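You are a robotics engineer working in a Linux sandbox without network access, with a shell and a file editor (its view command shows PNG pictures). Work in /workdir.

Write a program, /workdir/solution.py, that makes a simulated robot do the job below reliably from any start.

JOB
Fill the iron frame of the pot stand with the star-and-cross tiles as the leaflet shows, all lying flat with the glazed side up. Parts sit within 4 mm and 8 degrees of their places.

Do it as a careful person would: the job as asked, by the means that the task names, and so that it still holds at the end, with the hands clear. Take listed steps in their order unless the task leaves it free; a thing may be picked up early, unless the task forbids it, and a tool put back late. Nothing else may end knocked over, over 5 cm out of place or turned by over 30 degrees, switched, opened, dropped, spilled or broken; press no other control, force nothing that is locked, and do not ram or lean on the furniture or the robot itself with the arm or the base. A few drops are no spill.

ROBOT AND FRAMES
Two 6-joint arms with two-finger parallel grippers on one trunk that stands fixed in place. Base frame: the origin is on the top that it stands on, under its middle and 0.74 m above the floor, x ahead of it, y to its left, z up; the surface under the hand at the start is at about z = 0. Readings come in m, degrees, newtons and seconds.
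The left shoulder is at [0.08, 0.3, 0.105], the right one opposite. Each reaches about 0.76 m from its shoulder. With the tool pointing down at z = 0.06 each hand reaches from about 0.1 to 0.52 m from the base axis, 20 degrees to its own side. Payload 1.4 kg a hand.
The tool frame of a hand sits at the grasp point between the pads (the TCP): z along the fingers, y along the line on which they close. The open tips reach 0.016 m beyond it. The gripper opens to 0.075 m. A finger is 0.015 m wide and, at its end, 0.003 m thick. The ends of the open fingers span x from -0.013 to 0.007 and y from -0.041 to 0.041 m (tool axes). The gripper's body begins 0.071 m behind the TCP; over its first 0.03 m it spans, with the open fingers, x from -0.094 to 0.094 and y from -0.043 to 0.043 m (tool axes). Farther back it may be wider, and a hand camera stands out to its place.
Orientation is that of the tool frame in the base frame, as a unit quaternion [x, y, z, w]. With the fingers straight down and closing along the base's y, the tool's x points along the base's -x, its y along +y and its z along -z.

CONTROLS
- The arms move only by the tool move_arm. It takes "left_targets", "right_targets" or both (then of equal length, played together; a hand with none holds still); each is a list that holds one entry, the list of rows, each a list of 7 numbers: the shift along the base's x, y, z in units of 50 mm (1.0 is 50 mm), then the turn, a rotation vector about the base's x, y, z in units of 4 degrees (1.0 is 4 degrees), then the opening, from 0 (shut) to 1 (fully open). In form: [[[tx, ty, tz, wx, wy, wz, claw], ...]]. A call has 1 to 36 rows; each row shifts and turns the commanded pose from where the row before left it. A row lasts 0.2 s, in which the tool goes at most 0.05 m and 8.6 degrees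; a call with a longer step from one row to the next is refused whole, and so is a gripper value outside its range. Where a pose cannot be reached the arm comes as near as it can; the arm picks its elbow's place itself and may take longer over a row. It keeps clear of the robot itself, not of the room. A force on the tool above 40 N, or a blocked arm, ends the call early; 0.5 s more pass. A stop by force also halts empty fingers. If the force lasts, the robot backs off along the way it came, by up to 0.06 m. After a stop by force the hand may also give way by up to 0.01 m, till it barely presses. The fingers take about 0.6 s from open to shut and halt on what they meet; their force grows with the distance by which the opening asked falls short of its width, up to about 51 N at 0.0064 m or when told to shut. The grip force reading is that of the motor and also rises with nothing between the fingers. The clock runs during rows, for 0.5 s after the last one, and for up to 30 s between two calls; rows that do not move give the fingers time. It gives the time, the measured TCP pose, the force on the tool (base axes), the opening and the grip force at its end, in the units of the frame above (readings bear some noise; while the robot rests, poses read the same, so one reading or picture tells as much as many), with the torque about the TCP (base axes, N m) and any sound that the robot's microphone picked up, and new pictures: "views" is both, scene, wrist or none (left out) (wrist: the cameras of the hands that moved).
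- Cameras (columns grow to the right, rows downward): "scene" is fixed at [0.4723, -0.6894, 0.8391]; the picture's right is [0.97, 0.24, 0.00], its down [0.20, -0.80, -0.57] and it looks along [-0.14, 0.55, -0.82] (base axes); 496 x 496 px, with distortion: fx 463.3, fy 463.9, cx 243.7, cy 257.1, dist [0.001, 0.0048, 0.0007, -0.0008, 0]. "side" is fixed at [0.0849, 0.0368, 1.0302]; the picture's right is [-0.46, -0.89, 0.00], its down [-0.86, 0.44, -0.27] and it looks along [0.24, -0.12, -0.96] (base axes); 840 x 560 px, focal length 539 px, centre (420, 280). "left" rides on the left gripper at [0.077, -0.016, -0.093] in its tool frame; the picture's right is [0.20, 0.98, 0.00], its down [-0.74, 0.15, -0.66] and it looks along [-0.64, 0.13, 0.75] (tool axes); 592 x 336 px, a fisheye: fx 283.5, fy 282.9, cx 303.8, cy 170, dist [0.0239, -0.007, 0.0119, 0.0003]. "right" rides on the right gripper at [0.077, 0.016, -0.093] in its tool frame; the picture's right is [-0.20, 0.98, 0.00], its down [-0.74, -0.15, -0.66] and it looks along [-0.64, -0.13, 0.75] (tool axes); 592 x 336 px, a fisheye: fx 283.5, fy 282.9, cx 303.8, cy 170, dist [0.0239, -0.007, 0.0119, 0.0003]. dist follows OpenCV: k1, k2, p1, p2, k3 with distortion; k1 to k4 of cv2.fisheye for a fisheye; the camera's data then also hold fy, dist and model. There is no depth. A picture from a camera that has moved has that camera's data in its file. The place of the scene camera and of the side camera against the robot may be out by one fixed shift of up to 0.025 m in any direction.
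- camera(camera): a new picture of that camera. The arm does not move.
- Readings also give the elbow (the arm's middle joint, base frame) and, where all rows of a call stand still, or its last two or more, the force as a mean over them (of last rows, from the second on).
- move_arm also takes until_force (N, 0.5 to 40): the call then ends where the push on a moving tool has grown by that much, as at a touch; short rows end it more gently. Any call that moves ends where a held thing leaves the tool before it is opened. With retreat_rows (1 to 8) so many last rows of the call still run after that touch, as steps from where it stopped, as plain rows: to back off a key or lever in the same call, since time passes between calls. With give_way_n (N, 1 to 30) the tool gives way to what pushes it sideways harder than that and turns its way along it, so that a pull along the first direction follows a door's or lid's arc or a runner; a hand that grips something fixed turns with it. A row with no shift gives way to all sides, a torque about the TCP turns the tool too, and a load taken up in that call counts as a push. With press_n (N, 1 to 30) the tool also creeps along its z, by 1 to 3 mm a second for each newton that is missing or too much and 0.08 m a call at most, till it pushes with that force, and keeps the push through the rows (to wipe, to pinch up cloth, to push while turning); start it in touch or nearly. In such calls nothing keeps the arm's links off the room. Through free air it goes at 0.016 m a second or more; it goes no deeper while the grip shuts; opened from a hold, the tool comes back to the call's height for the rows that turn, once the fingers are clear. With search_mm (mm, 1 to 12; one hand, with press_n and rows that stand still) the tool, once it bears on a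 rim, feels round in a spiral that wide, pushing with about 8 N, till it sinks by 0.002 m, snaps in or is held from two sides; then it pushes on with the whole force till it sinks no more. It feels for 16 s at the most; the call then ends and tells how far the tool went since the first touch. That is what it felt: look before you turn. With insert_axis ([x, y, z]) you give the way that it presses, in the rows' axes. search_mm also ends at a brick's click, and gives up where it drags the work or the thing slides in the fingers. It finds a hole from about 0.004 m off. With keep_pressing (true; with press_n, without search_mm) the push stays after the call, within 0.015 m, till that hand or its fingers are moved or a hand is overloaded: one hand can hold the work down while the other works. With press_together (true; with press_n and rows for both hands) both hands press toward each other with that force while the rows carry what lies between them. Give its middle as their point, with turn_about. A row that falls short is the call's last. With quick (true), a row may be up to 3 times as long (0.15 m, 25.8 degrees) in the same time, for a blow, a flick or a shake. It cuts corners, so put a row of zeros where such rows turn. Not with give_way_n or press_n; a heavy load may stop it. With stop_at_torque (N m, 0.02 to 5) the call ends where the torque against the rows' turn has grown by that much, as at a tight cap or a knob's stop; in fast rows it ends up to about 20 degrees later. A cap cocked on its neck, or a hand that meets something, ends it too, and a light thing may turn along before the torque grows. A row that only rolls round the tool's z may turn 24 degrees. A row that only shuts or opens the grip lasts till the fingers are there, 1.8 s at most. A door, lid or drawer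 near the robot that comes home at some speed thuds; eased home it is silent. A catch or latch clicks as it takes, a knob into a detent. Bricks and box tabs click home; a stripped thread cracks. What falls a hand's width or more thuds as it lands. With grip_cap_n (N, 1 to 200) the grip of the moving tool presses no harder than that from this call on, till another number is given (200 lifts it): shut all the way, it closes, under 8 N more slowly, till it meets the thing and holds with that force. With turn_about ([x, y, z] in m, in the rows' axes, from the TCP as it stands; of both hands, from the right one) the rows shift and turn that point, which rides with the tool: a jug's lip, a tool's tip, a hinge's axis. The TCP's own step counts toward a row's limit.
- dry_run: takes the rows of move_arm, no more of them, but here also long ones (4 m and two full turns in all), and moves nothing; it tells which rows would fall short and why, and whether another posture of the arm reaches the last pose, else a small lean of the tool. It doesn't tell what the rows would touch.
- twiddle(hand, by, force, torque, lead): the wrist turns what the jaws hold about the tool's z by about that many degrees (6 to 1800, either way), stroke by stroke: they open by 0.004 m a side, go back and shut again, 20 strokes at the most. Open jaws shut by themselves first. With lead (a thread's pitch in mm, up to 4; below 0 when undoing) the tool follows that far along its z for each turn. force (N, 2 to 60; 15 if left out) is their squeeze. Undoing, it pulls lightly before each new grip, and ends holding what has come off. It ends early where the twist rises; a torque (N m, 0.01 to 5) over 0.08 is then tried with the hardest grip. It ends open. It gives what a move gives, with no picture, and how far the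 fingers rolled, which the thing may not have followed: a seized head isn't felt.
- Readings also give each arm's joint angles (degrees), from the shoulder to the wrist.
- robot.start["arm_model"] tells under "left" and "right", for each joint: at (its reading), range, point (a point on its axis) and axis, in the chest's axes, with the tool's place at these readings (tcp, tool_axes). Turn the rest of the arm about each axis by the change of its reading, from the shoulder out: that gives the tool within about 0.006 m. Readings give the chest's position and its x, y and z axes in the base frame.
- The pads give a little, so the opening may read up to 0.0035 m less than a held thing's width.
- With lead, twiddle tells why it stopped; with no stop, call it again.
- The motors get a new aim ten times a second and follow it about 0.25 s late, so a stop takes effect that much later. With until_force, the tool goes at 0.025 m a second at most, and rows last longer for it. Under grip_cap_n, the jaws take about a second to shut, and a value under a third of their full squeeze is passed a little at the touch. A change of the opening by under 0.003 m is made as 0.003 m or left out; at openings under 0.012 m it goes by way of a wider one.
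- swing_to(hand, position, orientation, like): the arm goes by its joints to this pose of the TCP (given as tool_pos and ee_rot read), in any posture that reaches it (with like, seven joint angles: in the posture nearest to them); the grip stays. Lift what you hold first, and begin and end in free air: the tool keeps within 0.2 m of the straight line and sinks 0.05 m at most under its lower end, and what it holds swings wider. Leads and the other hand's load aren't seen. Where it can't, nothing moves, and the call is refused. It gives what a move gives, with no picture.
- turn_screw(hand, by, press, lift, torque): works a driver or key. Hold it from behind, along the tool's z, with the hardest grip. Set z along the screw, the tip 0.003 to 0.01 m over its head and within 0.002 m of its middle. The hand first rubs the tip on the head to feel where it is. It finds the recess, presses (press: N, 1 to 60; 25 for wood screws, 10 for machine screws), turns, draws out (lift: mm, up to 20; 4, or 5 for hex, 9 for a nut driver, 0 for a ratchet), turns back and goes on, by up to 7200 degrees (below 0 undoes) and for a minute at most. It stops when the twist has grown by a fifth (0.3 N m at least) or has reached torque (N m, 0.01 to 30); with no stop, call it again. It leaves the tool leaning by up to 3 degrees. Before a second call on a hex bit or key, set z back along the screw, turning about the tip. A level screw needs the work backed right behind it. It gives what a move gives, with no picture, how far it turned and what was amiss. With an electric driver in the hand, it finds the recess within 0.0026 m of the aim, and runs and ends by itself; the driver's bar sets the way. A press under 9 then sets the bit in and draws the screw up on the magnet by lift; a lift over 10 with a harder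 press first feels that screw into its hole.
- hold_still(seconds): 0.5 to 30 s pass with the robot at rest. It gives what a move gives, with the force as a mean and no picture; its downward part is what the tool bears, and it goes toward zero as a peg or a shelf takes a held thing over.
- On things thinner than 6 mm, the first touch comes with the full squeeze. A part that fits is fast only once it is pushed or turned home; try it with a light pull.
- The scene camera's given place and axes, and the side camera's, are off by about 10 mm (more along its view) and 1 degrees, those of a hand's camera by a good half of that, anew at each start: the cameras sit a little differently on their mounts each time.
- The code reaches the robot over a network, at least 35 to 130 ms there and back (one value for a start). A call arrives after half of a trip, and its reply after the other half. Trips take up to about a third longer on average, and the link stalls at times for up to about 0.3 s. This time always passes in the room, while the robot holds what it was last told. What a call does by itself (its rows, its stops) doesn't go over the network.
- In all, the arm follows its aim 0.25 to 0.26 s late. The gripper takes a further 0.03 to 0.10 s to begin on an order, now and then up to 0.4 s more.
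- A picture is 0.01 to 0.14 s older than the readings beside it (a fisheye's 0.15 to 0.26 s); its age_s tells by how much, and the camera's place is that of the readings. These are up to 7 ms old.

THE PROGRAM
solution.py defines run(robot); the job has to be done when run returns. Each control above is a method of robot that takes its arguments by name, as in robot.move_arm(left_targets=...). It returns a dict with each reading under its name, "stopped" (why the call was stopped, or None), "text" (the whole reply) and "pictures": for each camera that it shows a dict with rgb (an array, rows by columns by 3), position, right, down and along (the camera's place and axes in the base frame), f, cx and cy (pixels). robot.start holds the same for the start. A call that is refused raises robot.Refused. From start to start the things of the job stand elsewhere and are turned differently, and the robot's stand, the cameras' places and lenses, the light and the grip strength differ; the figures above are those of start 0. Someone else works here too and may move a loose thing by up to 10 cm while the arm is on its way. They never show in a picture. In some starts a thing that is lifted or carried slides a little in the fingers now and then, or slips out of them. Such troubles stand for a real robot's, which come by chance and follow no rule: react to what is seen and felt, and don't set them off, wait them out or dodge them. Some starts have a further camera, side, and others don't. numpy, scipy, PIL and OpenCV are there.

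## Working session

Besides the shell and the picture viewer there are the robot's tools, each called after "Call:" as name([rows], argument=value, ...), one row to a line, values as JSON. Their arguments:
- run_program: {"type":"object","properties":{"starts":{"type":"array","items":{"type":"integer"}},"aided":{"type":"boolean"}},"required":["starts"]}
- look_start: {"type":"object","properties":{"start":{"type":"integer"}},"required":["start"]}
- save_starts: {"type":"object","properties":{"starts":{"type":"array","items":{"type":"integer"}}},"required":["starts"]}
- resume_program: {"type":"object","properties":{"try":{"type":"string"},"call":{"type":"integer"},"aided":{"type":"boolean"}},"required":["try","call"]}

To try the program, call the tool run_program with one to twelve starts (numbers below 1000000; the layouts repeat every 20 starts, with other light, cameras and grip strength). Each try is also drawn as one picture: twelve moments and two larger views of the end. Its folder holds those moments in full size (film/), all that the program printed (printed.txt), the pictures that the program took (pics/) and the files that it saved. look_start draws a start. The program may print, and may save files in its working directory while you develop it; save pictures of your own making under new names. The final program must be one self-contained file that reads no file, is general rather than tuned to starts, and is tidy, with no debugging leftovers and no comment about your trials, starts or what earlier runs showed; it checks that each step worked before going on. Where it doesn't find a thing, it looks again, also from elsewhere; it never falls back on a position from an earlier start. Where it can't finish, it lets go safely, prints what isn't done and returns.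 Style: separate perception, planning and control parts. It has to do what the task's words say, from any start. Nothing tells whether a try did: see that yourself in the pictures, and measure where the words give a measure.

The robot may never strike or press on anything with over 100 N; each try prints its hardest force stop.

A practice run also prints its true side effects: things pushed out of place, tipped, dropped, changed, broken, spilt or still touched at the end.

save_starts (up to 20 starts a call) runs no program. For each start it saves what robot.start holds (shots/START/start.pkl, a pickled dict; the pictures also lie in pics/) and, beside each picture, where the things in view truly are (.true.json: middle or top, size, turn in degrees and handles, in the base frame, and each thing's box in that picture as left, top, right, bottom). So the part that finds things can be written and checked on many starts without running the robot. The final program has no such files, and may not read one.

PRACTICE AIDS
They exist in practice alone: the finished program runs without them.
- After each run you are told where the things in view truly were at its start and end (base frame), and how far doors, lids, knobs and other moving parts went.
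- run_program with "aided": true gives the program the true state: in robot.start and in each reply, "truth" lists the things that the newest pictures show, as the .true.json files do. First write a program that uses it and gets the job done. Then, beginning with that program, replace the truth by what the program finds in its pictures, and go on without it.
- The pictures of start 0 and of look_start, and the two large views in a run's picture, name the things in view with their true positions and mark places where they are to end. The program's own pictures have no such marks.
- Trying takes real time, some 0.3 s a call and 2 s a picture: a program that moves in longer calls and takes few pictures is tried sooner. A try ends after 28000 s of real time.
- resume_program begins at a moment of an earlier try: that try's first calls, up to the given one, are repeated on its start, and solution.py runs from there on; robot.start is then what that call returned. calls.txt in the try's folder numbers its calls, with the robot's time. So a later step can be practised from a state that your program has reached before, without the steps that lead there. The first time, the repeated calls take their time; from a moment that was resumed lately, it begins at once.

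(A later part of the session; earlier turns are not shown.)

```bash
cd /workdir && cat src/1_see.py
```

```text
# =============================================================================
# Perception: single pictures
# =============================================================================

TEXEL = 0.5 * MM
BACKDROP = (125, 140, 148)

# The hand cameras' nominal mounts, in the tool frame.
MOUNTS = {
    'right': twist(np.r_[0.077, 0.016, -0.093, np.radians([-29.55, -36.25, 96.82])]),
    'left': twist(np.r_[0.077, -0.016, -0.093, np.radians([-34.36, -27.98, 74.72])]),
}
# The two fingers' silhouettes as a hand camera sees them: the finger's side,
# and its corners in mm (tool x, distance from the gripping face, tool z).
FINGER_BORDERS = (
    (1, ((-52.74, 1.78, -45), (-9.11, -0.16, 13.82), (5.8, 0.03, 16.31), (6.7, 2.58, 16.42),
         (8.4, 6.71, -13.24), (8.44, 19.32, -43.7)), (24, 4, 2, 12, 24)),
    (-1, ((5.34, 24.47, -56), (6.83, 22.62, -47.56), (6.96, 7.15, -11.06), (6.7, 2.58, 16.42),
          (5.8, 0.03, 16.31), (-6.27, -0.25, 15.14), (-58.33, 2.54, -45)), (8, 24, 12, 2, 6, 24)),
)
# Sections through a finger in mm: tool z, least x, greatest x, thickness.
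FINGER_SECTIONS = ((16.5, -6.5, 6.7, 2.6), (-12, -31, 8, 7), (-52, -62, 9, 27), (-70, -62, 12, 28))
PALM_ROW = 285              # the gripper's body fills the picture below this row


def blur(image, sigma):
    return cv2.GaussianBlur(image, (0, 0), sigma) if sigma > 0.05 else image


def sample(image, pixels):
    return cv2.remap(image, np.ascontiguousarray(pixels, np.float32), None, cv2.INTER_LINEAR)


class View:
    """A hand camera's fisheye picture, the camera's pose and a mask of what is not hidden."""

    def __init__(self, picture, camera):
        self.rgb = picture['rgb'].astype(np.float32)
        self.grey = self.rgb.mean(2)
        self.warmth = self.rgb[..., 0] - self.rgb[..., 2]
        self.focal = np.array([picture['f'], picture.get('fy', picture['f'])])
        self.centre = np.array([picture['cx'], picture['cy']])
        self.lens = np.r_[np.asarray(picture['dist'], float)[::-1], 1]
        self.camera = camera
        self.clear = np.zeros(self.grey.shape, np.float32)
        self.clear[3:PALM_ROW, 3:-3] = 1

    def pixels(self, T, points):
        """Where the points of a thing at pose T show in the picture."""
        P = apply(inv(self.camera) @ T, points)
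        radius = np.hypot(P[..., 0], P[..., 1]) + 1e-12
        angle = np.minimum(np.arctan2(radius, P[..., 2]), 1.5)
        scale = angle * np.polyval(self.lens, angle * angle) / radius
        return P[..., :2] * scale[..., None] * self.focal + self.centre

    def share_seen(self, T, points):
        return sample(self.clear, self.pixels(T, points)[None]).mean()

    def hide(self, T, convex_parts, margin=3):
        cover = np.zeros(self.clear.shape, np.uint8)
        for part in convex_parts:
            corners = self.pixels(T, part).round().astype(np.int32)
            cv2.fillConvexPoly(cover, cv2.convexHull(corners), 1)
        self.clear[cv2.dilate(cover, np.ones((2 * margin + 1,) * 2, np.uint8)) > 0] = 0

    def hide_fingers(self, tool, opening):
        parts = []
        for side in (1, -1):
            rings = [np.array([[x * MM, side * (y * MM + opening / 2), z * MM]
                               for x in (back, front) for y in (0, thick)])
                     for z, back, front, thick in FINGER_SECTIONS]
            parts += [np.r_[a, b] for a, b in zip(rings, rings[1:])]
        self.hide(tool, parts)


def edge_normals(view, T, points, ahead):
    """Pixels of points on an edge, and the edge's normals there (to the left of `ahead`)."""
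    at = view.pixels(T, points)
    tangent = view.pixels(T, ahead) - at
    return at, tangent[:, ::-1] * (1, -1) / (norm(tangent, axis=1)[:, None] + 1e-12)


def fit_edges(view, T, start, sigma, points, hits, normals, scale):
    """Moves pose T so that the points show on the edges found. Also gives information and misses."""
    prior = np.diag(sigma ** -2.0)
    for sweep in range(1, 6):
        miss, J = jacobian(lambda d: ((view.pixels(T @ twist(d), points) - hits) * normals).sum(1), 6)
        width = max(0.3, scale / sweep)
        weighted = J.T / (1 + (miss / width) ** 2) ** 2 / (2 * width) ** 2
        pull = weighted @ miss + prior @ untwist(inv(start) @ T)
        T = T @ twist(-np.linalg.solve(weighted @ J + prior, pull))
    return T, weighted @ J, miss


def fit_dark_border(view, image, T, sigma, points, ahead, reaches, darkest_first=False):
    """Fits the pose of a black thing to the edges between it and its brighter ground.

    Returns the pose, its information, and how many points match an edge, miss one, and are in sight.
    """
    start = T
    for reach in reaches:
        at, normals = edge_normals(view, T, points, ahead)
        steps = np.arange(-reach - 2, reach + 2.01, 0.5)
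        line = at[:, None] + steps[:, None] * normals[:, None]
        along = normals[:, None, ::-1] * (-1, 1)
        profile = sum(sample(image, line + k * along) for k in (-1, 0, 1)) / 3
        profile = cv2.GaussianBlur(profile, (7, 1), 1.0)
        rise = profile[:, 2:] - profile[:, :-2]
        row = np.arange(len(at))
        peak = (rise / (profile[:, :-2] + 25) if darkest_first else rise)[:, 3:-3].argmax(1) + 3
        for _ in range(3):
            climb = np.stack([rise[row, peak + k] for k in (-1, 0, 1)]).argmax(0) - 1
            peak = np.clip(peak + climb, 2, rise.shape[1] - 3)
        a, b, c = (rise[row, peak + k] for k in (-1, 0, 1))
        offset = steps[peak + 1] + np.clip((c - a) / np.maximum(2 * (2 * b - a - c), 1e-6), -1, 1) / 2
        hits = at + offset[:, None] * normals
        in_sight = sample(view.clear, hits[None])[0] > 0.99
        good = in_sight & (b > 6)
        if darkest_first:
            good &= profile[row, np.maximum(peak - 4, 0)] < 75
        if good.sum() < 15:
            return start, np.zeros((6, 6)), 0, 0, in_sight.sum()
        T, information, miss = fit_edges(view, T, start, sigma, points[good], hits[good], normals[good], reach / 2)
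    return T, information, (np.abs(miss) < 0.8).sum(), (np.abs(miss) >= 0.8).sum(), in_sight.sum()


def fit_mount(picture, side, opening):
    """The camera's true pose in the tool frame, from the open fingers' silhouettes."""
    hand = 1 if side == 'right' else -1
    points, ahead = [], []
    for finger, corners, counts in FINGER_BORDERS:
        corners = (np.array(corners) * MM + (0, opening / 2, 0)) * (1, finger * hand, 1)
        for a, b, count in zip(corners, corners[1:], counts):
            share = (0.08 + 0.84 * (np.arange(count) + 0.5) / count)[:, None]
            points.append(a + share * (b - a))
            ahead.append(points[-1] + 0.01 * hand * (b - a))
    points, ahead, view = np.concatenate(points), np.concatenate(ahead), View(picture, np.eye(4))
    fits = [fit_dark_border(view, view.grey, inv(level(*guess) @ MOUNTS[side]),
                            spread(6, 6, 6, 0.6, 0.6, 0.6), points, ahead, (24, 16, 10, 6, 4, 2, 2), darkest_first=True)
            for guess in np.r_[np.zeros((1, 3)), np.eye(3), -np.eye(3)] * 8 * MM]
    T, _, matched, _, _ = max(fits, key=lambda fit: fit[2])
    return inv(T), matched / len(points)


class Shape:
    """A tile's face as shares of ground, petal, eye and surroundings on a fine grid."""

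    def __init__(self, name):
        self.name = name
        self.outline = outline_of(name)
        low = np.floor(self.outline.min(0) / TEXEL) - 8
        high = np.ceil(self.outline.max(0) / TEXEL) + 8
        axes = [np.arange(a, b + 1) * TEXEL for a, b in zip(low, high)]
        fine = grid(*[(axis[:, None] + (np.arange(4) - 1.5) * TEXEL / 4).ravel() for axis in axes])
        tile, petal, eye = (np.clip(depth / (TEXEL / 4) + 0.5, 0, 1)
                            for depth in (depth_in(self.outline, fine), *painting_of(name, fine)))
        layers = np.stack([tile * (1 - petal), tile * (petal - eye), tile * eye, 1 - tile], -1)
        self.layers = cv2.resize(layers.astype(np.float32), (len(axes[0]), len(axes[1])),
                                 interpolation=cv2.INTER_AREA)
        self.points = at_height(grid(*axes))
        self.depth = depth_in(self.outline, self.points[..., :2])
        self.inward = np.stack(np.gradient(self.depth, TEXEL)[::-1], -1)
        self.face = self.points[::4, ::4][self.depth[::4, ::4] > 0]
        self.middle = self.face.mean(0)
        self.radius = norm(self.outline - self.middle[:2], axis=1).max()
        hub = np.full(2, JOINT * 2)
        wedges = [np.array([hub, a, b]) for a, b in zip(self.outline, np.roll(self.outline, -1, 0))]
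        self.solid = [np.r_[at_height(w), at_height(w, -THICKNESS)] for w in wedges]


SHAPES = {name: Shape(name) for name in SYMMETRY}


def shape_of(sort):
    return SHAPES[SORTS[sort][0]]


class Sighting:
    """A thing's pose as fitted to one picture, and how well the picture fixes it."""

    def __init__(self, T, information, quality, seen, colours=None):
        self.T, self.information = T, information
        self.quality, self.seen, self.colours = quality, seen, colours


def fit_tile(view, shape, start, sigma, levels=(1.8 * MM, 0.9 * MM, 0)):
    """Aligns a tile's painted face with the picture, from coarse to fine.

    The colours are estimated along with the pose, so light and glare do not matter.
    """
    T, prior = start, np.diag(sigma ** -2.0)
    ring = ((shape.depth < -0.6 * MM) & (shape.depth > -2.5 * MM)).astype(np.float32)[..., None]
    ring_weight = blur(ring, 3)[..., None] + 1e-6
    # The glaze runs down the tile's sides, which blurs the borders that face the camera.
    eye = (inv(T) @ view.camera)[:3, 3]
    facing = (shape.inward * (shape.points - eye)[..., :2]).sum(-1) > 0.3 * eye[2]
    telling = shape.depth > np.where(facing, 0.3 * MM, -0.6 * MM)
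    ridge = np.diag(np.tile([1e-3, 0.3, 0.3, 1, 1, 1], 3))
    for smoothing in np.array(levels) / TEXEL:
        corner = view.pixels(T, shape.middle + np.r_[np.zeros((1, 3)), np.eye(3)[:2] * TEXEL])
        stretch = corner[1:] - corner[0]
        haze = 0.64 * inv(stretch @ stretch.T + 1e-3 * np.eye(2)) + (smoothing ** 2 + 0.02) * np.eye(2)
        width = np.sqrt(haze.trace() / 2)
        taps = np.arange(-min(int(4 * width) + 1, 20), min(int(4 * width) + 1, 20) + 1)
        offsets = grid(taps, taps)
        kernel = np.exp(-0.5 * ((offsets @ inv(haze)) * offsets).sum(-1))
        layers = cv2.filter2D(shape.layers, -1, kernel / kernel.sum(), borderType=cv2.BORDER_REPLICATE)
        slope_y, slope_x = np.gradient(layers, TEXEL, axis=(0, 1))
        stride = max(1, int(width + 0.5))
        wanted = np.zeros(shape.depth.shape, bool)
        wanted[::stride, ::stride] = (telling if smoothing == 0 else shape.depth > -0.6 * MM)[::stride, ::stride]
        for _ in range(5):
            pixels = view.pixels(T, shape.points)
            raw = sample(view.rgb, pixels)
            used = wanted & (blur(sample(view.clear, pixels), smoothing) > 0.9)
            if used.sum() < 0.1 * wanted.sum() + 20:
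                return None
            shown = blur(raw, smoothing)[used]
            around = (blur(raw * ring, 3) / ring_weight)[used]
            points, share = shape.points[used], layers[used]
            d = (points - shape.middle)[:, :2] / (30 * MM)
            smooth = np.c_[np.ones(len(d)), d, d ** 2, d.prod(1)]
            design = (share[:, :3, None] * smooth[:, None]).reshape(len(d), -1)
            target = shown - share[:, 3:] * around
            weight = trust = 1 / (1 + 6 * share[:, 3])
            for _ in range(2):
                solver = inv((design.T * weight) @ design + ridge) @ (design.T * weight)
                paint = solver @ target
                miss = target - design @ paint
                error = (miss ** 2).mean(1)
                noise = np.median(error) + 1
                weight = trust / (1 + error / (6 * noise))
            paint = paint.reshape(3, 6, 3)
            colours = np.concatenate([np.einsum('nb,lbc->nlc', smooth, paint), around[:, None]], 1)
            gx, gy = (np.einsum('nl,nlc->nc', slope[used], colours) for slope in (slope_x, slope_y))
            ray = points - (inv(T) @ view.camera)[:3, 3]
            gradient = np.stack([gx, gy, -(gx * ray[:, :1] + gy * ray[:, 1:2]) / ray[:, 2:]], -1)
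            J = -np.concatenate([gradient, np.cross(points[:, None], gradient)], -1).reshape(len(d), -1)
            J = (J - design @ (solver @ J)).reshape(-1, 6)
            weighted = J.T * np.repeat(weight, 3) / (36 * noise * (width / stride) ** 2)
            pull = weighted @ miss.ravel() - prior @ untwist(inv(start) @ T)
            step = np.linalg.solve(weighted @ J + prior, pull)
            T = T @ twist(step)
            if np.all(np.abs(step) < spread(0.05, 0.05, 0.05, 0.1, 0.1, 0.1)):
                break
    plain = shown - smooth @ np.linalg.lstsq(smooth, shown, rcond=None)[0]
    quality = 1 - (error @ trust) / ((plain ** 2).mean(1) @ trust + 1e-6)
    mean_colours = np.einsum('nl,nlc->lc', share, colours) / (share.sum(0)[:, None] + 1e-6)
    return Sighting(T, weighted @ J, quality, used.sum() / wanted.sum(), mean_colours)


def features(image):
    """Edge directions regardless of contrast, and hues, each as a vector of at most unit length."""
    gx, gy = (cv2.Sobel(image, cv2.CV_32F, k, 1 - k) / 8 for k in (1, 0))
    xx, yy, xy = (gx * gx).mean(-1), (gy * gy).mean(-1), (gx * gy).mean(-1)
    edges = np.stack([xx - yy, 2 * xy], -1) / (xx + yy + 25)[..., None]
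    red, green, blue = np.moveaxis(image, -1, 0)
    hue = np.stack([red - green, (red + green) / 2 - blue], -1) / (image.mean(-1) + 30)[..., None]
    return edges, hue / np.sqrt((hue ** 2).sum(-1) + 0.16)[..., None]


class Plan:
    """A picture redrawn as seen from straight above a plane, for finding tiles in it."""

    def __init__(self, view, plane, half_size, cell):
        self.plane, self.cell = plane, cell
        self.axis = np.arange(-round(half_size / cell), round(half_size / cell) + 1) * cell
        pixels = view.pixels(plane, at_height(grid(self.axis, self.axis)))
        self.clear = sample(view.clear, pixels)
        self.fields = [f * self.clear[..., None] for f in features(blur(sample(view.rgb, pixels), 0.7))]

    def scores(self, sort, yaw, least_seen):
        """How well the edges and the hues agree, with the tile's middle at each cell."""
        shape = shape_of(sort)
        reach = int((shape.radius + 3 * MM) / self.cell)
        steps = np.arange(-reach, reach + 1) * self.cell
        at = (grid(steps, steps) @ turn(2, yaw)[:2, :2] + (shape.middle - shape.points[0, 0])[:2]) / TEXEL
        tile = sample(blur(shape.layers[..., :3], 0.8 * self.cell / TEXEL), at)
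        cover = tile.sum(-1, keepdims=True)
        image = tile @ np.float32(SORTS[sort][1]) + (1 - cover) * np.float32(BACKDROP)
        edges, hue = features(image)
        result = []
        for field, template in zip(self.fields, (edges, hue * cover)):
            energy = (template ** 2).sum(-1)
            match = sum(cv2.filter2D(field[..., k], -1, template[..., k], borderType=cv2.BORDER_CONSTANT)
                        for k in range(2))
            seen = cv2.filter2D(self.clear, -1, energy, borderType=cv2.BORDER_CONSTANT)
            result.append(match / np.maximum(seen, least_seen * energy.sum()))
        return result

    def peaks(self, sort, yaws, count, least_seen=0.7, radius=np.inf, hue_weight=0.3):
        """The best few (score, pose) for a sort of tile."""
        maps = []
        for yaw in yaws:
            edges, hue = self.scores(sort, yaw, least_seen)
            maps.append(edges + hue_weight * np.minimum(hue, 1))
        cells = grid(self.axis, self.axis)
        best = np.where(norm(cells, axis=-1) < radius, np.max(maps, 0), -1)
        found = []
        for _ in range(count):
            index = np.unravel_index(best.argmax(), best.shape)
            yaw = yaws[np.argmax([m[index] for m in maps])]
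            T = self.plane @ level(*cells[index], 0, yaw) @ level(*-shape_of(sort).middle)
            found.append((best[index], T))
            best[norm(cells - cells[index], axis=-1) < 15 * MM] = -1
        return found
```

```bash
cd /workdir && cat src/2_scene.py
```

```text
def painted_like(sort, colours):
    """Whether fitted colours of ground, petal and eye are those of this sort of tile."""
    nominal = np.array(SORTS[sort][1], float)
    a, b = nominal - nominal.mean(0), colours[:3] - colours[:3].mean(0)
    alike = (a * b).sum() / (norm(a) * norm(b) + 1e-6)
    hues = [c[:2].mean(0) - c[:2].mean() for c in (nominal, colours)]
    return alike > 0.75 and norm(b) > 0.15 * norm(a) and hues[0] @ hues[1] > 0.5 * norm(hues[0]) * norm(hues[1])


def overlap(sort_a, A, sort_b, B):
    """The share of tile a's face that lies over tile b's."""
    points = apply(inv(B) @ A, shape_of(sort_a).face)
    return (depth_in(shape_of(sort_b).outline, points[:, :2]) > 0).mean()


def track_tile(view, sort, expected, radius, sigma):
    """Finds a tile again near its expected pose."""
    shape = shape_of(sort)
    start = expected
    if radius:
        plan = Plan(view, expected @ level(*shape.middle), shape.radius + radius + 5 * MM, MM)
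        start = plan.peaks(sort, np.radians([-12, -6, 0, 6, 12]), 1, 0.4, radius)[0][1]
    found = fit_tile(view, shape, start, sigma)
    return found if found and found.quality > 0.72 else None


def yaws_of(shape):
    return np.arange(0, 360 / SYMMETRY[shape.name], 7.5 if shape.name == 'star' else 15) * DEG


def confirm_tile(view, sort, T):
    """The sighting of a tile near a rough pose, if the picture clearly shows one there."""
    found = fit_tile(view, shape_of(sort), T, spread(10, 10, 15, 8, 8, 8))
    if found and found.quality > 0.85 and found.seen > 0.7 and painted_like(sort, found.colours):
        return found
    return None


def ground_plan(view):
    centre = view.camera[:3, 3] + 0.1 * view.camera[:3, 2]
    return Plan(view, level(*centre[:2], LAID_TOP), 0.24, 1.5 * MM)


def detect_tiles(view):
    """All tiles that lie about level and show their glazed face, as (sort, sighting)."""
    plan, found = ground_plan(view), []
    for sort in reversed(SORTS):
        shape = shape_of(sort)
        for score, T in plan.peaks(sort, yaws_of(shape), 7):
            likely = score > (0.35 if shape.name == 'star' else 0.6)
            if likely and not any(overlap(sort, T, s, f.T) > 0.6 for s, f in found):
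                sighting = confirm_tile(view, sort, T)
                if sighting:
                    found.append((sort, sighting))
    return found


def detect_leaning(view, sort, known):
    """Tiles of a sort that lie askew or on top of others, apart from the known (sort, pose)."""
    shape, found = shape_of(sort), []
    slopes = [np.eye(3)] + [turn(2, heading) @ turn(0, tilt * DEG) for tilt, count in ((20, 6), (38, 10))
                            for heading in np.arange(count) * 2 * np.pi / count]
    peaks = [T for _, T in ground_plan(view).peaks(sort, yaws_of(shape), 14, hue_weight=1.0)]
    for T in [T for T in peaks if not any(overlap(sort, T, s, B) > 0.7 for s, B in known)][:3]:
        ray = apply(T, shape.middle) - view.camera[:3, 3]
        middle = apply(T, shape.middle) + ray * 8 * MM / ray[2]
        guesses = [Plan(view, pose(R, middle), shape.radius + 25 * MM, 1.5 * MM)
                   .peaks(sort, yaws_of(shape), 1, radius=20 * MM)[0] for R in slopes]
        sightings = (confirm_tile(view, sort, T) for _, T in sorted(guesses, key=lambda g: -g[0])[:3])
        found += [(sort, sighting) for sighting in itertools.islice(filter(None, sightings), 1)]
    return found


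def frame_border(view, guesses, count, trim):
    """For guesses (x, y, yaw): points on the frame's outer silhouette, and its outward normals."""
    sides = turn(2, guesses[:, 2:] + np.arange(4) * np.pi / 2)
    outward, along = sides[:, :, None, :, 0], sides[:, :, None, :, 1]
    centre = at_height(guesses[:, None, None, :2])
    faces_away = ((view.camera[:3, 3] - centre) * outward).sum(-1, keepdims=True) < FRAME_OUTER
    steps = np.linspace(-1, 1, count)[:, None] * (FRAME_OUTER - trim)
    return centre + FRAME_OUTER * outward + steps * along + faces_away * (0, 0, FRAME_RIM), outward


def border_steps(view, points, outward, gap):
    """How clearly the frame meets the table at each point (0 to 1), and whether it is in sight.

    The frame is black, or grey in glare; the table is both brighter and warmer.
    """
    inner, outer = (view.pixels(np.eye(4), points + side * gap * outward).reshape(len(points), -1, 2)
                    for side in (-1, 1))
    brighter, warmer = (np.clip((sample(image, outer) - sample(image, inner))
                                / max(10, 0.55 * np.percentile(image[::8, ::8], 85)), -0.3, 1)
                        for image in (view.grey, view.warmth))
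    step = np.maximum(0, 0.45 * brighter + 0.55 * warmer)
    sight = sample(view.clear, inner) * sample(view.clear, outer)
    return step.reshape(points.shape[:-1]), sight.reshape(points.shape[:-1])


def side_candidates(view, border, outward):
    """For each of the frame's sides its best two lines, as (score, offsets from the expected one)."""
    shifts = np.arange(-36, 37)
    step, sight = border_steps(view, border + shifts[:, None, None, None] * MM * outward, outward, 1.5 * MM)
    count = border.shape[1]
    lines = grid(np.arange(-26, 27), np.arange(-9, 10)).reshape(-1, 2) @ [np.ones(count), np.linspace(-1, 1, count)]
    cells = np.round(lines).astype(int) - shifts[0], slice(None), np.arange(count)
    scores = ((step - 0.2) * sight)[cells].sum(1) - 0.08 * np.abs(lines).mean(1)[:, None]
    candidates = []
    for side, score in enumerate(scores.T):
        best = score.argmax()
        weights = sight[cells[0][best], side, cells[2]] + 1e-3
        other = np.where(np.abs(lines - lines[best]) @ weights > 5 * weights.sum(), score, -np.inf).argmax()
        found = [(score[k], lines[k] * MM) for k in (best, other) if score[k] > max(1.5, 0.25 * score[best])]
        candidates.append(found + [(0, np.full(count, np.nan))])
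    return candidates


def fit_frame(view, T, laid, border, outward, offsets):
    """Fits the frame's pose to one line for each side, then to the edges close by."""
    found = border + np.nan_to_num(offsets)[..., None] * outward
    used = ((sample(view.clear, view.pixels(np.eye(4), found)) > 0.99) & np.isfinite(offsets)).ravel()
    if used.sum() < 25:
        return None
    back = MM * outward[..., [1, 0, 2]] * (1, -1, 0)
    points, ahead = (apply(inv(T), p.reshape(-1, 3)) for p in (border, border + back))
    hits, normals = edge_normals(view, np.eye(4), found.reshape(-1, 3), (found + back).reshape(-1, 3))
    sigma = spread(12, 12, 6, 2.5, 2.5, 4)
    T = fit_edges(view, T, T, sigma, points[used], hits[used], normals[used], 24)[0]
    eye = (inv(T) @ view.camera)[:3, 3]
    faces_away = np.repeat([(eye @ turn(2, k * np.pi / 2))[0] < FRAME_OUTER for k in range(4)], border.shape[1])
    points[:, 2] = ahead[:, 2] = faces_away * FRAME_RIM
    behind = points + (eye - points) * (LAID_TOP - FRAME_RIM + MM) / (eye[2] - FRAME_RIM)
    bare = np.ones(len(points), bool)
    for tile in laid:
        bare &= ~faces_away | (depth_in(tile.shape.outline, apply(inv(tile.T), behind)[:, :2]) < -1.5 * MM)
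    points, ahead, outward = points[bare], ahead[bare], np.repeat(outward[:, 0], border.shape[1], 0)[bare]
    image = 0.5 * view.grey + 1.5 * view.warmth
    T, information, matched, missed, in_sight = fit_dark_border(view, image, T, sigma, points, ahead, (5, 3, 2, 2))
    if matched < 30 or matched < 0.65 * in_sight or missed > 0.12 * in_sight:
        return None
    step, sight = border_steps(view, apply(T, points)[None], outward, 1.5 * MM)
    return Sighting(T, information, ((step * sight).sum() - missed) / sight.sum(), in_sight / len(bare))


def track_frame(view, expected, laid=()):
    """Finds the frame's sides near where they are expected, and the pose that explains them best."""
    guess = np.r_[expected[:2, 3], yaw_of(expected)]
    border, outward = (a[0] for a in frame_border(view, guess[None], 40, 3 * MM))
    choices = sorted(itertools.product(*side_candidates(view, border, outward)),
                     key=lambda lines: -sum(score for score, _ in lines))
    fits = []
    for lines in choices[:8]:
        found = fit_frame(view, levelled(expected, 0), laid, border, outward, np.array([line for _, line in lines]))
        if found and found.quality > 0.4:
            fits.append(found)
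            if found.quality > 0.85:
                break
    return max(fits, key=lambda found: found.quality, default=None)


def detect_frame(view, facing, laid):
    """Searches the whole view for the frame; of its four like turns, takes the one nearest `facing`."""
    centre = view.camera[:3, 3] + 0.15 * view.camera[:3, 2]
    shifts = grid(*[np.arange(-20, 21) * 8 * MM] * 2).reshape(-1, 2) + centre[:2]
    best = []
    for yaw in np.arange(-45, 45, 7.5) * DEG:
        guesses = at_height(shifts, yaw)
        step, sight = border_steps(view, *frame_border(view, guesses, 10, 12 * MM), 7 * MM)
        scores = ((step - 0.3) * sight).mean((1, 2))
        best.append((scores.max(), *guesses[scores.argmax()]))
    for _, x, y, yaw in sorted(best, reverse=True)[:2]:
        found = track_frame(view, level(x, y, 0, facing + wrap(yaw - facing, np.pi / 2)), laid)
        if found and found.seen > 0.45 and abs(found.T[2, 3]) < 25 * MM and tilt_of(found.T) < 12 * DEG:
            return found
    return None


# =============================================================================
# Perception: where everything is
# =============================================================================

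def scatter(sighting, view, radius):
    """Covariance of a sighting: its picture's noise, and what the thing's model may be off."""
    C = inv(sighting.information + np.eye(6)) + np.diag(np.r_[[0.12 * MM] * 3, [0.3 * MM / radius] * 3] ** 2)
    ray = (inv(sighting.T) @ view.camera)[:3, 3]
    C[:3, :3] += np.outer(ray, ray) * (0.2 * MM / radius) ** 2
    return C


class Tile:
    """A tile lying about (T in the base frame) or laid at a place (T in the iron frame's own)."""

    def __init__(self, sort, T, on_tray):
        self.sort, self.shape, self.T = sort, shape_of(sort), T
        self.on_tray = on_tray
        self.place = None
        self.flat = True
        self.corrections = 0


def misplacement(shape, T, place):
    """How a tile lies against a place: the shift of its middle and its turn."""
    shift = apply(T, shape.middle) - apply(place, shape.middle)
    return shift, wrap(yaw_of(T) - yaw_of(place), 2 * np.pi / SYMMETRY[shape.name])


def lies_at(shape, T, place, slack=1.0):
    shift, angle = misplacement(shape, T, place)
    return norm(shift) < slack * 2.8 * MM and max(abs(angle), tilt_of(T)) < slack * 4.5 * DEG


class Scene:
    """The poses of the frame and the tiles, as last seen from a hand."""

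    def __init__(self):
        self.frame = None
        self.tiles = []
        self.failed_grasps = []
        self.far_side = 0.0

    def pose_of(self, tile):
        return tile.T if tile.place is None else self.frame @ tile.T

    def middle_of(self, tile):
        return apply(self.pose_of(tile), tile.shape.middle)

    def laid(self):
        return [tile for tile in self.tiles if tile.place is not None]

    def loose(self, sort=None):
        return [tile for tile in self.tiles if tile.place is None and sort in (None, tile.sort)]

    def open_places(self, sort):
        return [place for place in LEAFLET[sort] if not any(tile.place is place for tile in self.tiles)]

    def lacks(self, sort):
        return len(self.loose(sort)) < len(self.open_places(sort))

    def over_frame(self, tile):
        local = apply(inv(self.frame) @ self.pose_of(tile), at_height(tile.shape.outline))
        return np.abs(local[:, :2]).max(1).min() < FRAME_OUTER

    def track_held(self, hand, view):
        """Measures how the held tile sits between the fingers, and hides it in the view."""
        tile, grip = hand.held, hand.grip
        sigma = spread(1.5, 0.4, 1.2, 0.8, 1.5, 0.8)[[1, 0, 2, 4, 3, 5] if grip.crosswise else slice(None)]
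        found = track_tile(view, tile.sort, hand.tool @ grip.squared(hand.taken), 0, sigma)
        if not found or np.any(np.abs(untwist(inv(hand.tool @ hand.taken) @ found.T)) > spread(*[2.5] * 6)):
            found = self.track_slipped(hand, view, 4 * sigma)
            hand.taken = inv(hand.tool) @ found.T if found else hand.taken
        if found:
            hand.load = inv(hand.tool) @ found.T
        view.hide(hand.tool @ hand.load, tile.shape.solid)
        return found

    @staticmethod
    def track_slipped(hand, view, sigma):
        """Looks for a held tile that has slid along the fingers or swung about their tips."""
        sigma = np.where(sigma < 3.5 * np.repeat([MM, DEG], 3), sigma / 4, sigma)
        sightings = []
        for swing, radius in ((0, 0), (0, 20 * MM), (-15, 15 * MM), (15, 15 * MM), (-32, 15 * MM), (32, 15 * MM)):
            pivot = level(z=TIP) @ pose(turn(1, swing * DEG)) @ level(z=-TIP)
            found = track_tile(view, hand.held.sort, hand.tool @ pivot @ hand.grip.squared(hand.taken), radius, sigma)
            if found and found.quality > 0.85:
                return found
            sightings += [found] if found else []
        return max(sightings, key=lambda found: found.quality, default=None)

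    def observe(self, hand, focus=None, most_laid=9):
        """Takes a picture and updates what it shows. Returns the things that were recognised."""
        view = hand.view()
        held = self.track_held(hand, view) if hand.held else None
        seen, frame = {}, self.frame
        if frame is not None and norm(frame[:3, 3] - view.camera[:3, 3]) < 0.3:
            found = track_frame(view, frame, self.laid())
            if found:
                seen['frame'], frame = found, found.T

        def distance(tile):
            return -1 if tile is focus else norm(self.middle_of(tile)[:2] - hand.tool[:2, 3])

        for group, count in ((self.laid(), most_laid if seen else 4), (self.loose(), 3)):
            for tile in [t for t in sorted(group, key=distance) if distance(t) < 0.15][:count]:
                T = tile.T if tile.place is None else frame @ tile.T
                if view.share_seen(T, tile.shape.face) < 0.3:
                    continue
                sure = tile.place is not None and 'frame' in seen
                for radius in (0, 10 * MM) if sure and tile is focus else (0,) if sure else (22 * MM,):
                    found = track_tile(view, tile.sort, T, radius, spread(4, 4, 6, 4, 4, 5))
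                    if found and (sure or tile is focus or found.quality > 0.85):
                        seen[tile] = found
                        break
        self.fuse(hand, view, seen, focus)
        if held:
            seen[hand.held] = held
        return seen

    def belief(self, thing, frame):
        """Where a thing is taken to be before a picture, and how surely."""
        if thing == 'frame':
            return frame, np.zeros(6)
        if thing.place is not None:
            return frame @ levelled(thing.T, LAID_TOP), spread(0.6, 0.6, 0.1, 0.1, 0.1, 0.8)
        if not thing.flat:
            return thing.T, spread(10, 10, 10, 20, 20, 10)
        if thing.on_tray:
            return levelled(thing.T, TRAY_FLOOR + THICKNESS), spread(15, 15, 0.1, 0.1, 0.1, 10)
        return levelled(thing.T, thing.T[2, 3]), spread(15, 15, 3, 0.1, 0.1, 10)

    def fuse(self, hand, view, seen, focus=None):
        """Finds the hand's true height and tilt from things that lie flat, then updates them."""
        if not seen:
            return
        old_tool, things = hand.tool, list(seen)
        start = levelled(seen['frame'].T, 0) if 'frame' in seen else self.frame
        noise = [scatter(seen[t], view, FRAME_OUTER if t == 'frame' else t.shape.radius) for t in things]
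        doubt = [np.diag(self.belief(t, np.eye(4))[1] ** 2) for t in things]
        stiffness = [inv(a + b) for a, b in zip(noise, doubt)]

        def state(x):
            frame = start @ level(x[3], x[4], 0, x[5]) if start is not None else None
            return hand.true_pose(hand.read, hand.error + x[:3]) @ inv(old_tool), frame

        def misses(x):
            shift, frame = state(x)
            return np.array([untwist(inv(self.belief(t, frame)[0]) @ shift @ seen[t].T) for t in things])

        prior = np.diag(np.r_[np.zeros(3), spread(8, 8, 1, 1, 1, 4)[[0, 1, 5]] ** -2])
        prior[:3, :3] = inv(hand.doubt)
        x = np.zeros(6)
        for sweep in range(6):
            miss, J = jacobian(lambda d: misses(x + d), 6)
            surprise = np.array([m @ S @ m for m, S in zip(miss, stiffness)])
            weight = 1 / (1 + (surprise / (30 * 4 ** max(0, 3 - sweep))) ** 2)
            H = prior + sum(w * j.T @ S @ j for w, j, S in zip(weight, J, stiffness))
            pull = prior @ x + sum(w * j.T @ S @ m for w, j, S, m in zip(weight, J, stiffness, miss))
            x -= np.linalg.solve(H, pull)
        shift, frame = state(x)
        for thing, miss, N, D in zip(things, misses(x), noise, doubt):
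            if thing == 'frame':
                continue
            leeway = spread(0, 0, 1, 1.5, 1.5, 0) if thing.place is None else spread(0, 0, 0.5, 0.7, 0.7, 0)
            expected = self.belief(thing, frame)[0]
            if miss[2:5] @ inv((np.diag(leeway ** 2) + N + D)[2:5, 2:5]) @ miss[2:5] < 14:
                T = expected @ twist(D @ inv(N + D) @ miss)
                thing.flat = thing.flat or thing.place is not None
            elif thing is focus or (seen[thing].seen > 0.7 and seen[thing].quality > 0.88):
                T = expected @ twist(miss)
                thing.flat = thing.on_tray = False
            else:
                continue
            thing.T = T if thing.place is None else inv(frame) @ T
        self.frame = frame
        if 'frame' in seen:
            reach = FRAME_OUTER * np.abs(frame[0, :2]).sum()
            self.far_side = self.far_side or frame[0, 3] + reach
        hand.error, hand.doubt = hand.error + x[:3], inv(H)[:3, :3]
        view.camera = shift @ view.camera

    def discover(self, hand, on_trays=False, wanted=None):
        """Takes a picture and searches all of it for the frame and for tiles not known yet."""
        view = hand.view()
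        if hand.held:
            self.track_held(hand, view)
        for _ in range(2 if hand.doubt[1, 1] > (1.5 * DEG) ** 2 else 1):
            seen = {}
            found = detect_frame(view, 0 if self.frame is None else yaw_of(self.frame), self.laid())
            if found:
                seen['frame'], self.frame = found, levelled(found.T, 0)
            self.register(detect_tiles(view), on_trays, seen)
            self.fuse(hand, view, seen)
        if wanted and self.lacks(wanted):
            known = [(tile.sort, self.pose_of(tile)) for tile in self.tiles if tile.sort == wanted]
            self.register(detect_leaning(view, wanted, known), False, seen)
        if 'frame' in seen:
            self.adopt()
        return seen

    def register(self, detections, on_trays, seen):
        """Matches detections with the known tiles, and adds those that are new."""
        for sort, sighting in detections:
            T, shape = sighting.T, shape_of(sort)
            middle = apply(T, shape.middle)
            if abs(middle[2] - LAID_TOP - 5 * MM) > 30 * MM or tilt_of(T) > 50 * DEG:
                continue
            if any(t.sort == 'teal cross' != sort and overlap(sort, T, t.sort, self.pose_of(t)) > 0.7
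                   and abs(self.middle_of(t)[2] - middle[2]) < 10 * MM for t in self.tiles):
                continue
            alike = [t for t in self.tiles if t.sort == sort and norm(self.middle_of(t) - middle)
                     < (12 * MM if t in seen or (t.place is not None and 'frame' in seen) else 35 * MM)]
            tile = min(alike, key=lambda t: norm(self.middle_of(t) - middle), default=None)
            if tile is None:
                tile = Tile(sort, T, on_trays)
                tile.flat = on_trays or tilt_of(T) < 6 * DEG
                self.tiles.append(tile)
            if tile.place is None and tile not in seen:
                tile.T, seen[tile] = T, sighting

    def adopt(self):
        """Counts loose tiles as laid where they lie at a place of their sort."""
        for tile in self.loose():
            local = inv(self.frame) @ tile.T
            for place in LEAFLET[tile.sort]:
                taken = not any(place is p for p in self.open_places(tile.sort))
                if taken and lies_at(tile.shape, local, place, 4):
                    self.tiles.remove(tile)
                elif lies_at(tile.shape, local, place, 1.5):
                    tile.place, tile.T = place, local

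    def free_spots(self, view, radius):
        """Places in the view where the ground is plain and bare within a radius."""
        centre = view.camera[:3, 3] + 0.12 * view.camera[:3, 2]
        steps = np.arange(-100, 101) * 2 * MM
        points = at_height(grid(steps, steps) + centre[:2], TRAY_FLOOR / 2)
        pixels = view.pixels(np.eye(4), points)
        shade = np.log(blur(sample(view.rgb, pixels), 1.0) + 20)
        slope = np.hypot(*np.gradient(shade, axis=(0, 1))).max(-1)
        bare = (slope < 0.03) & (sample(view.clear, pixels) > 0.99)
        bare &= np.abs(apply(inv(self.frame), points)[..., :2]).max(-1) > FRAME_OUTER + 15 * MM
        for tile in self.loose():
            bare &= norm(points[..., :2] - apply(tile.T, tile.shape.middle)[:2], axis=-1) > tile.shape.radius
        room = cv2.distanceTransform(np.pad(bare, 1).astype(np.uint8), cv2.DIST_L2, 5)[1:-1, 1:-1] * 2 * MM
        points, room = points[::5, ::5], room[::5, ::5]
        return points[room > radius][:, :2], room[room > radius] - radius
```

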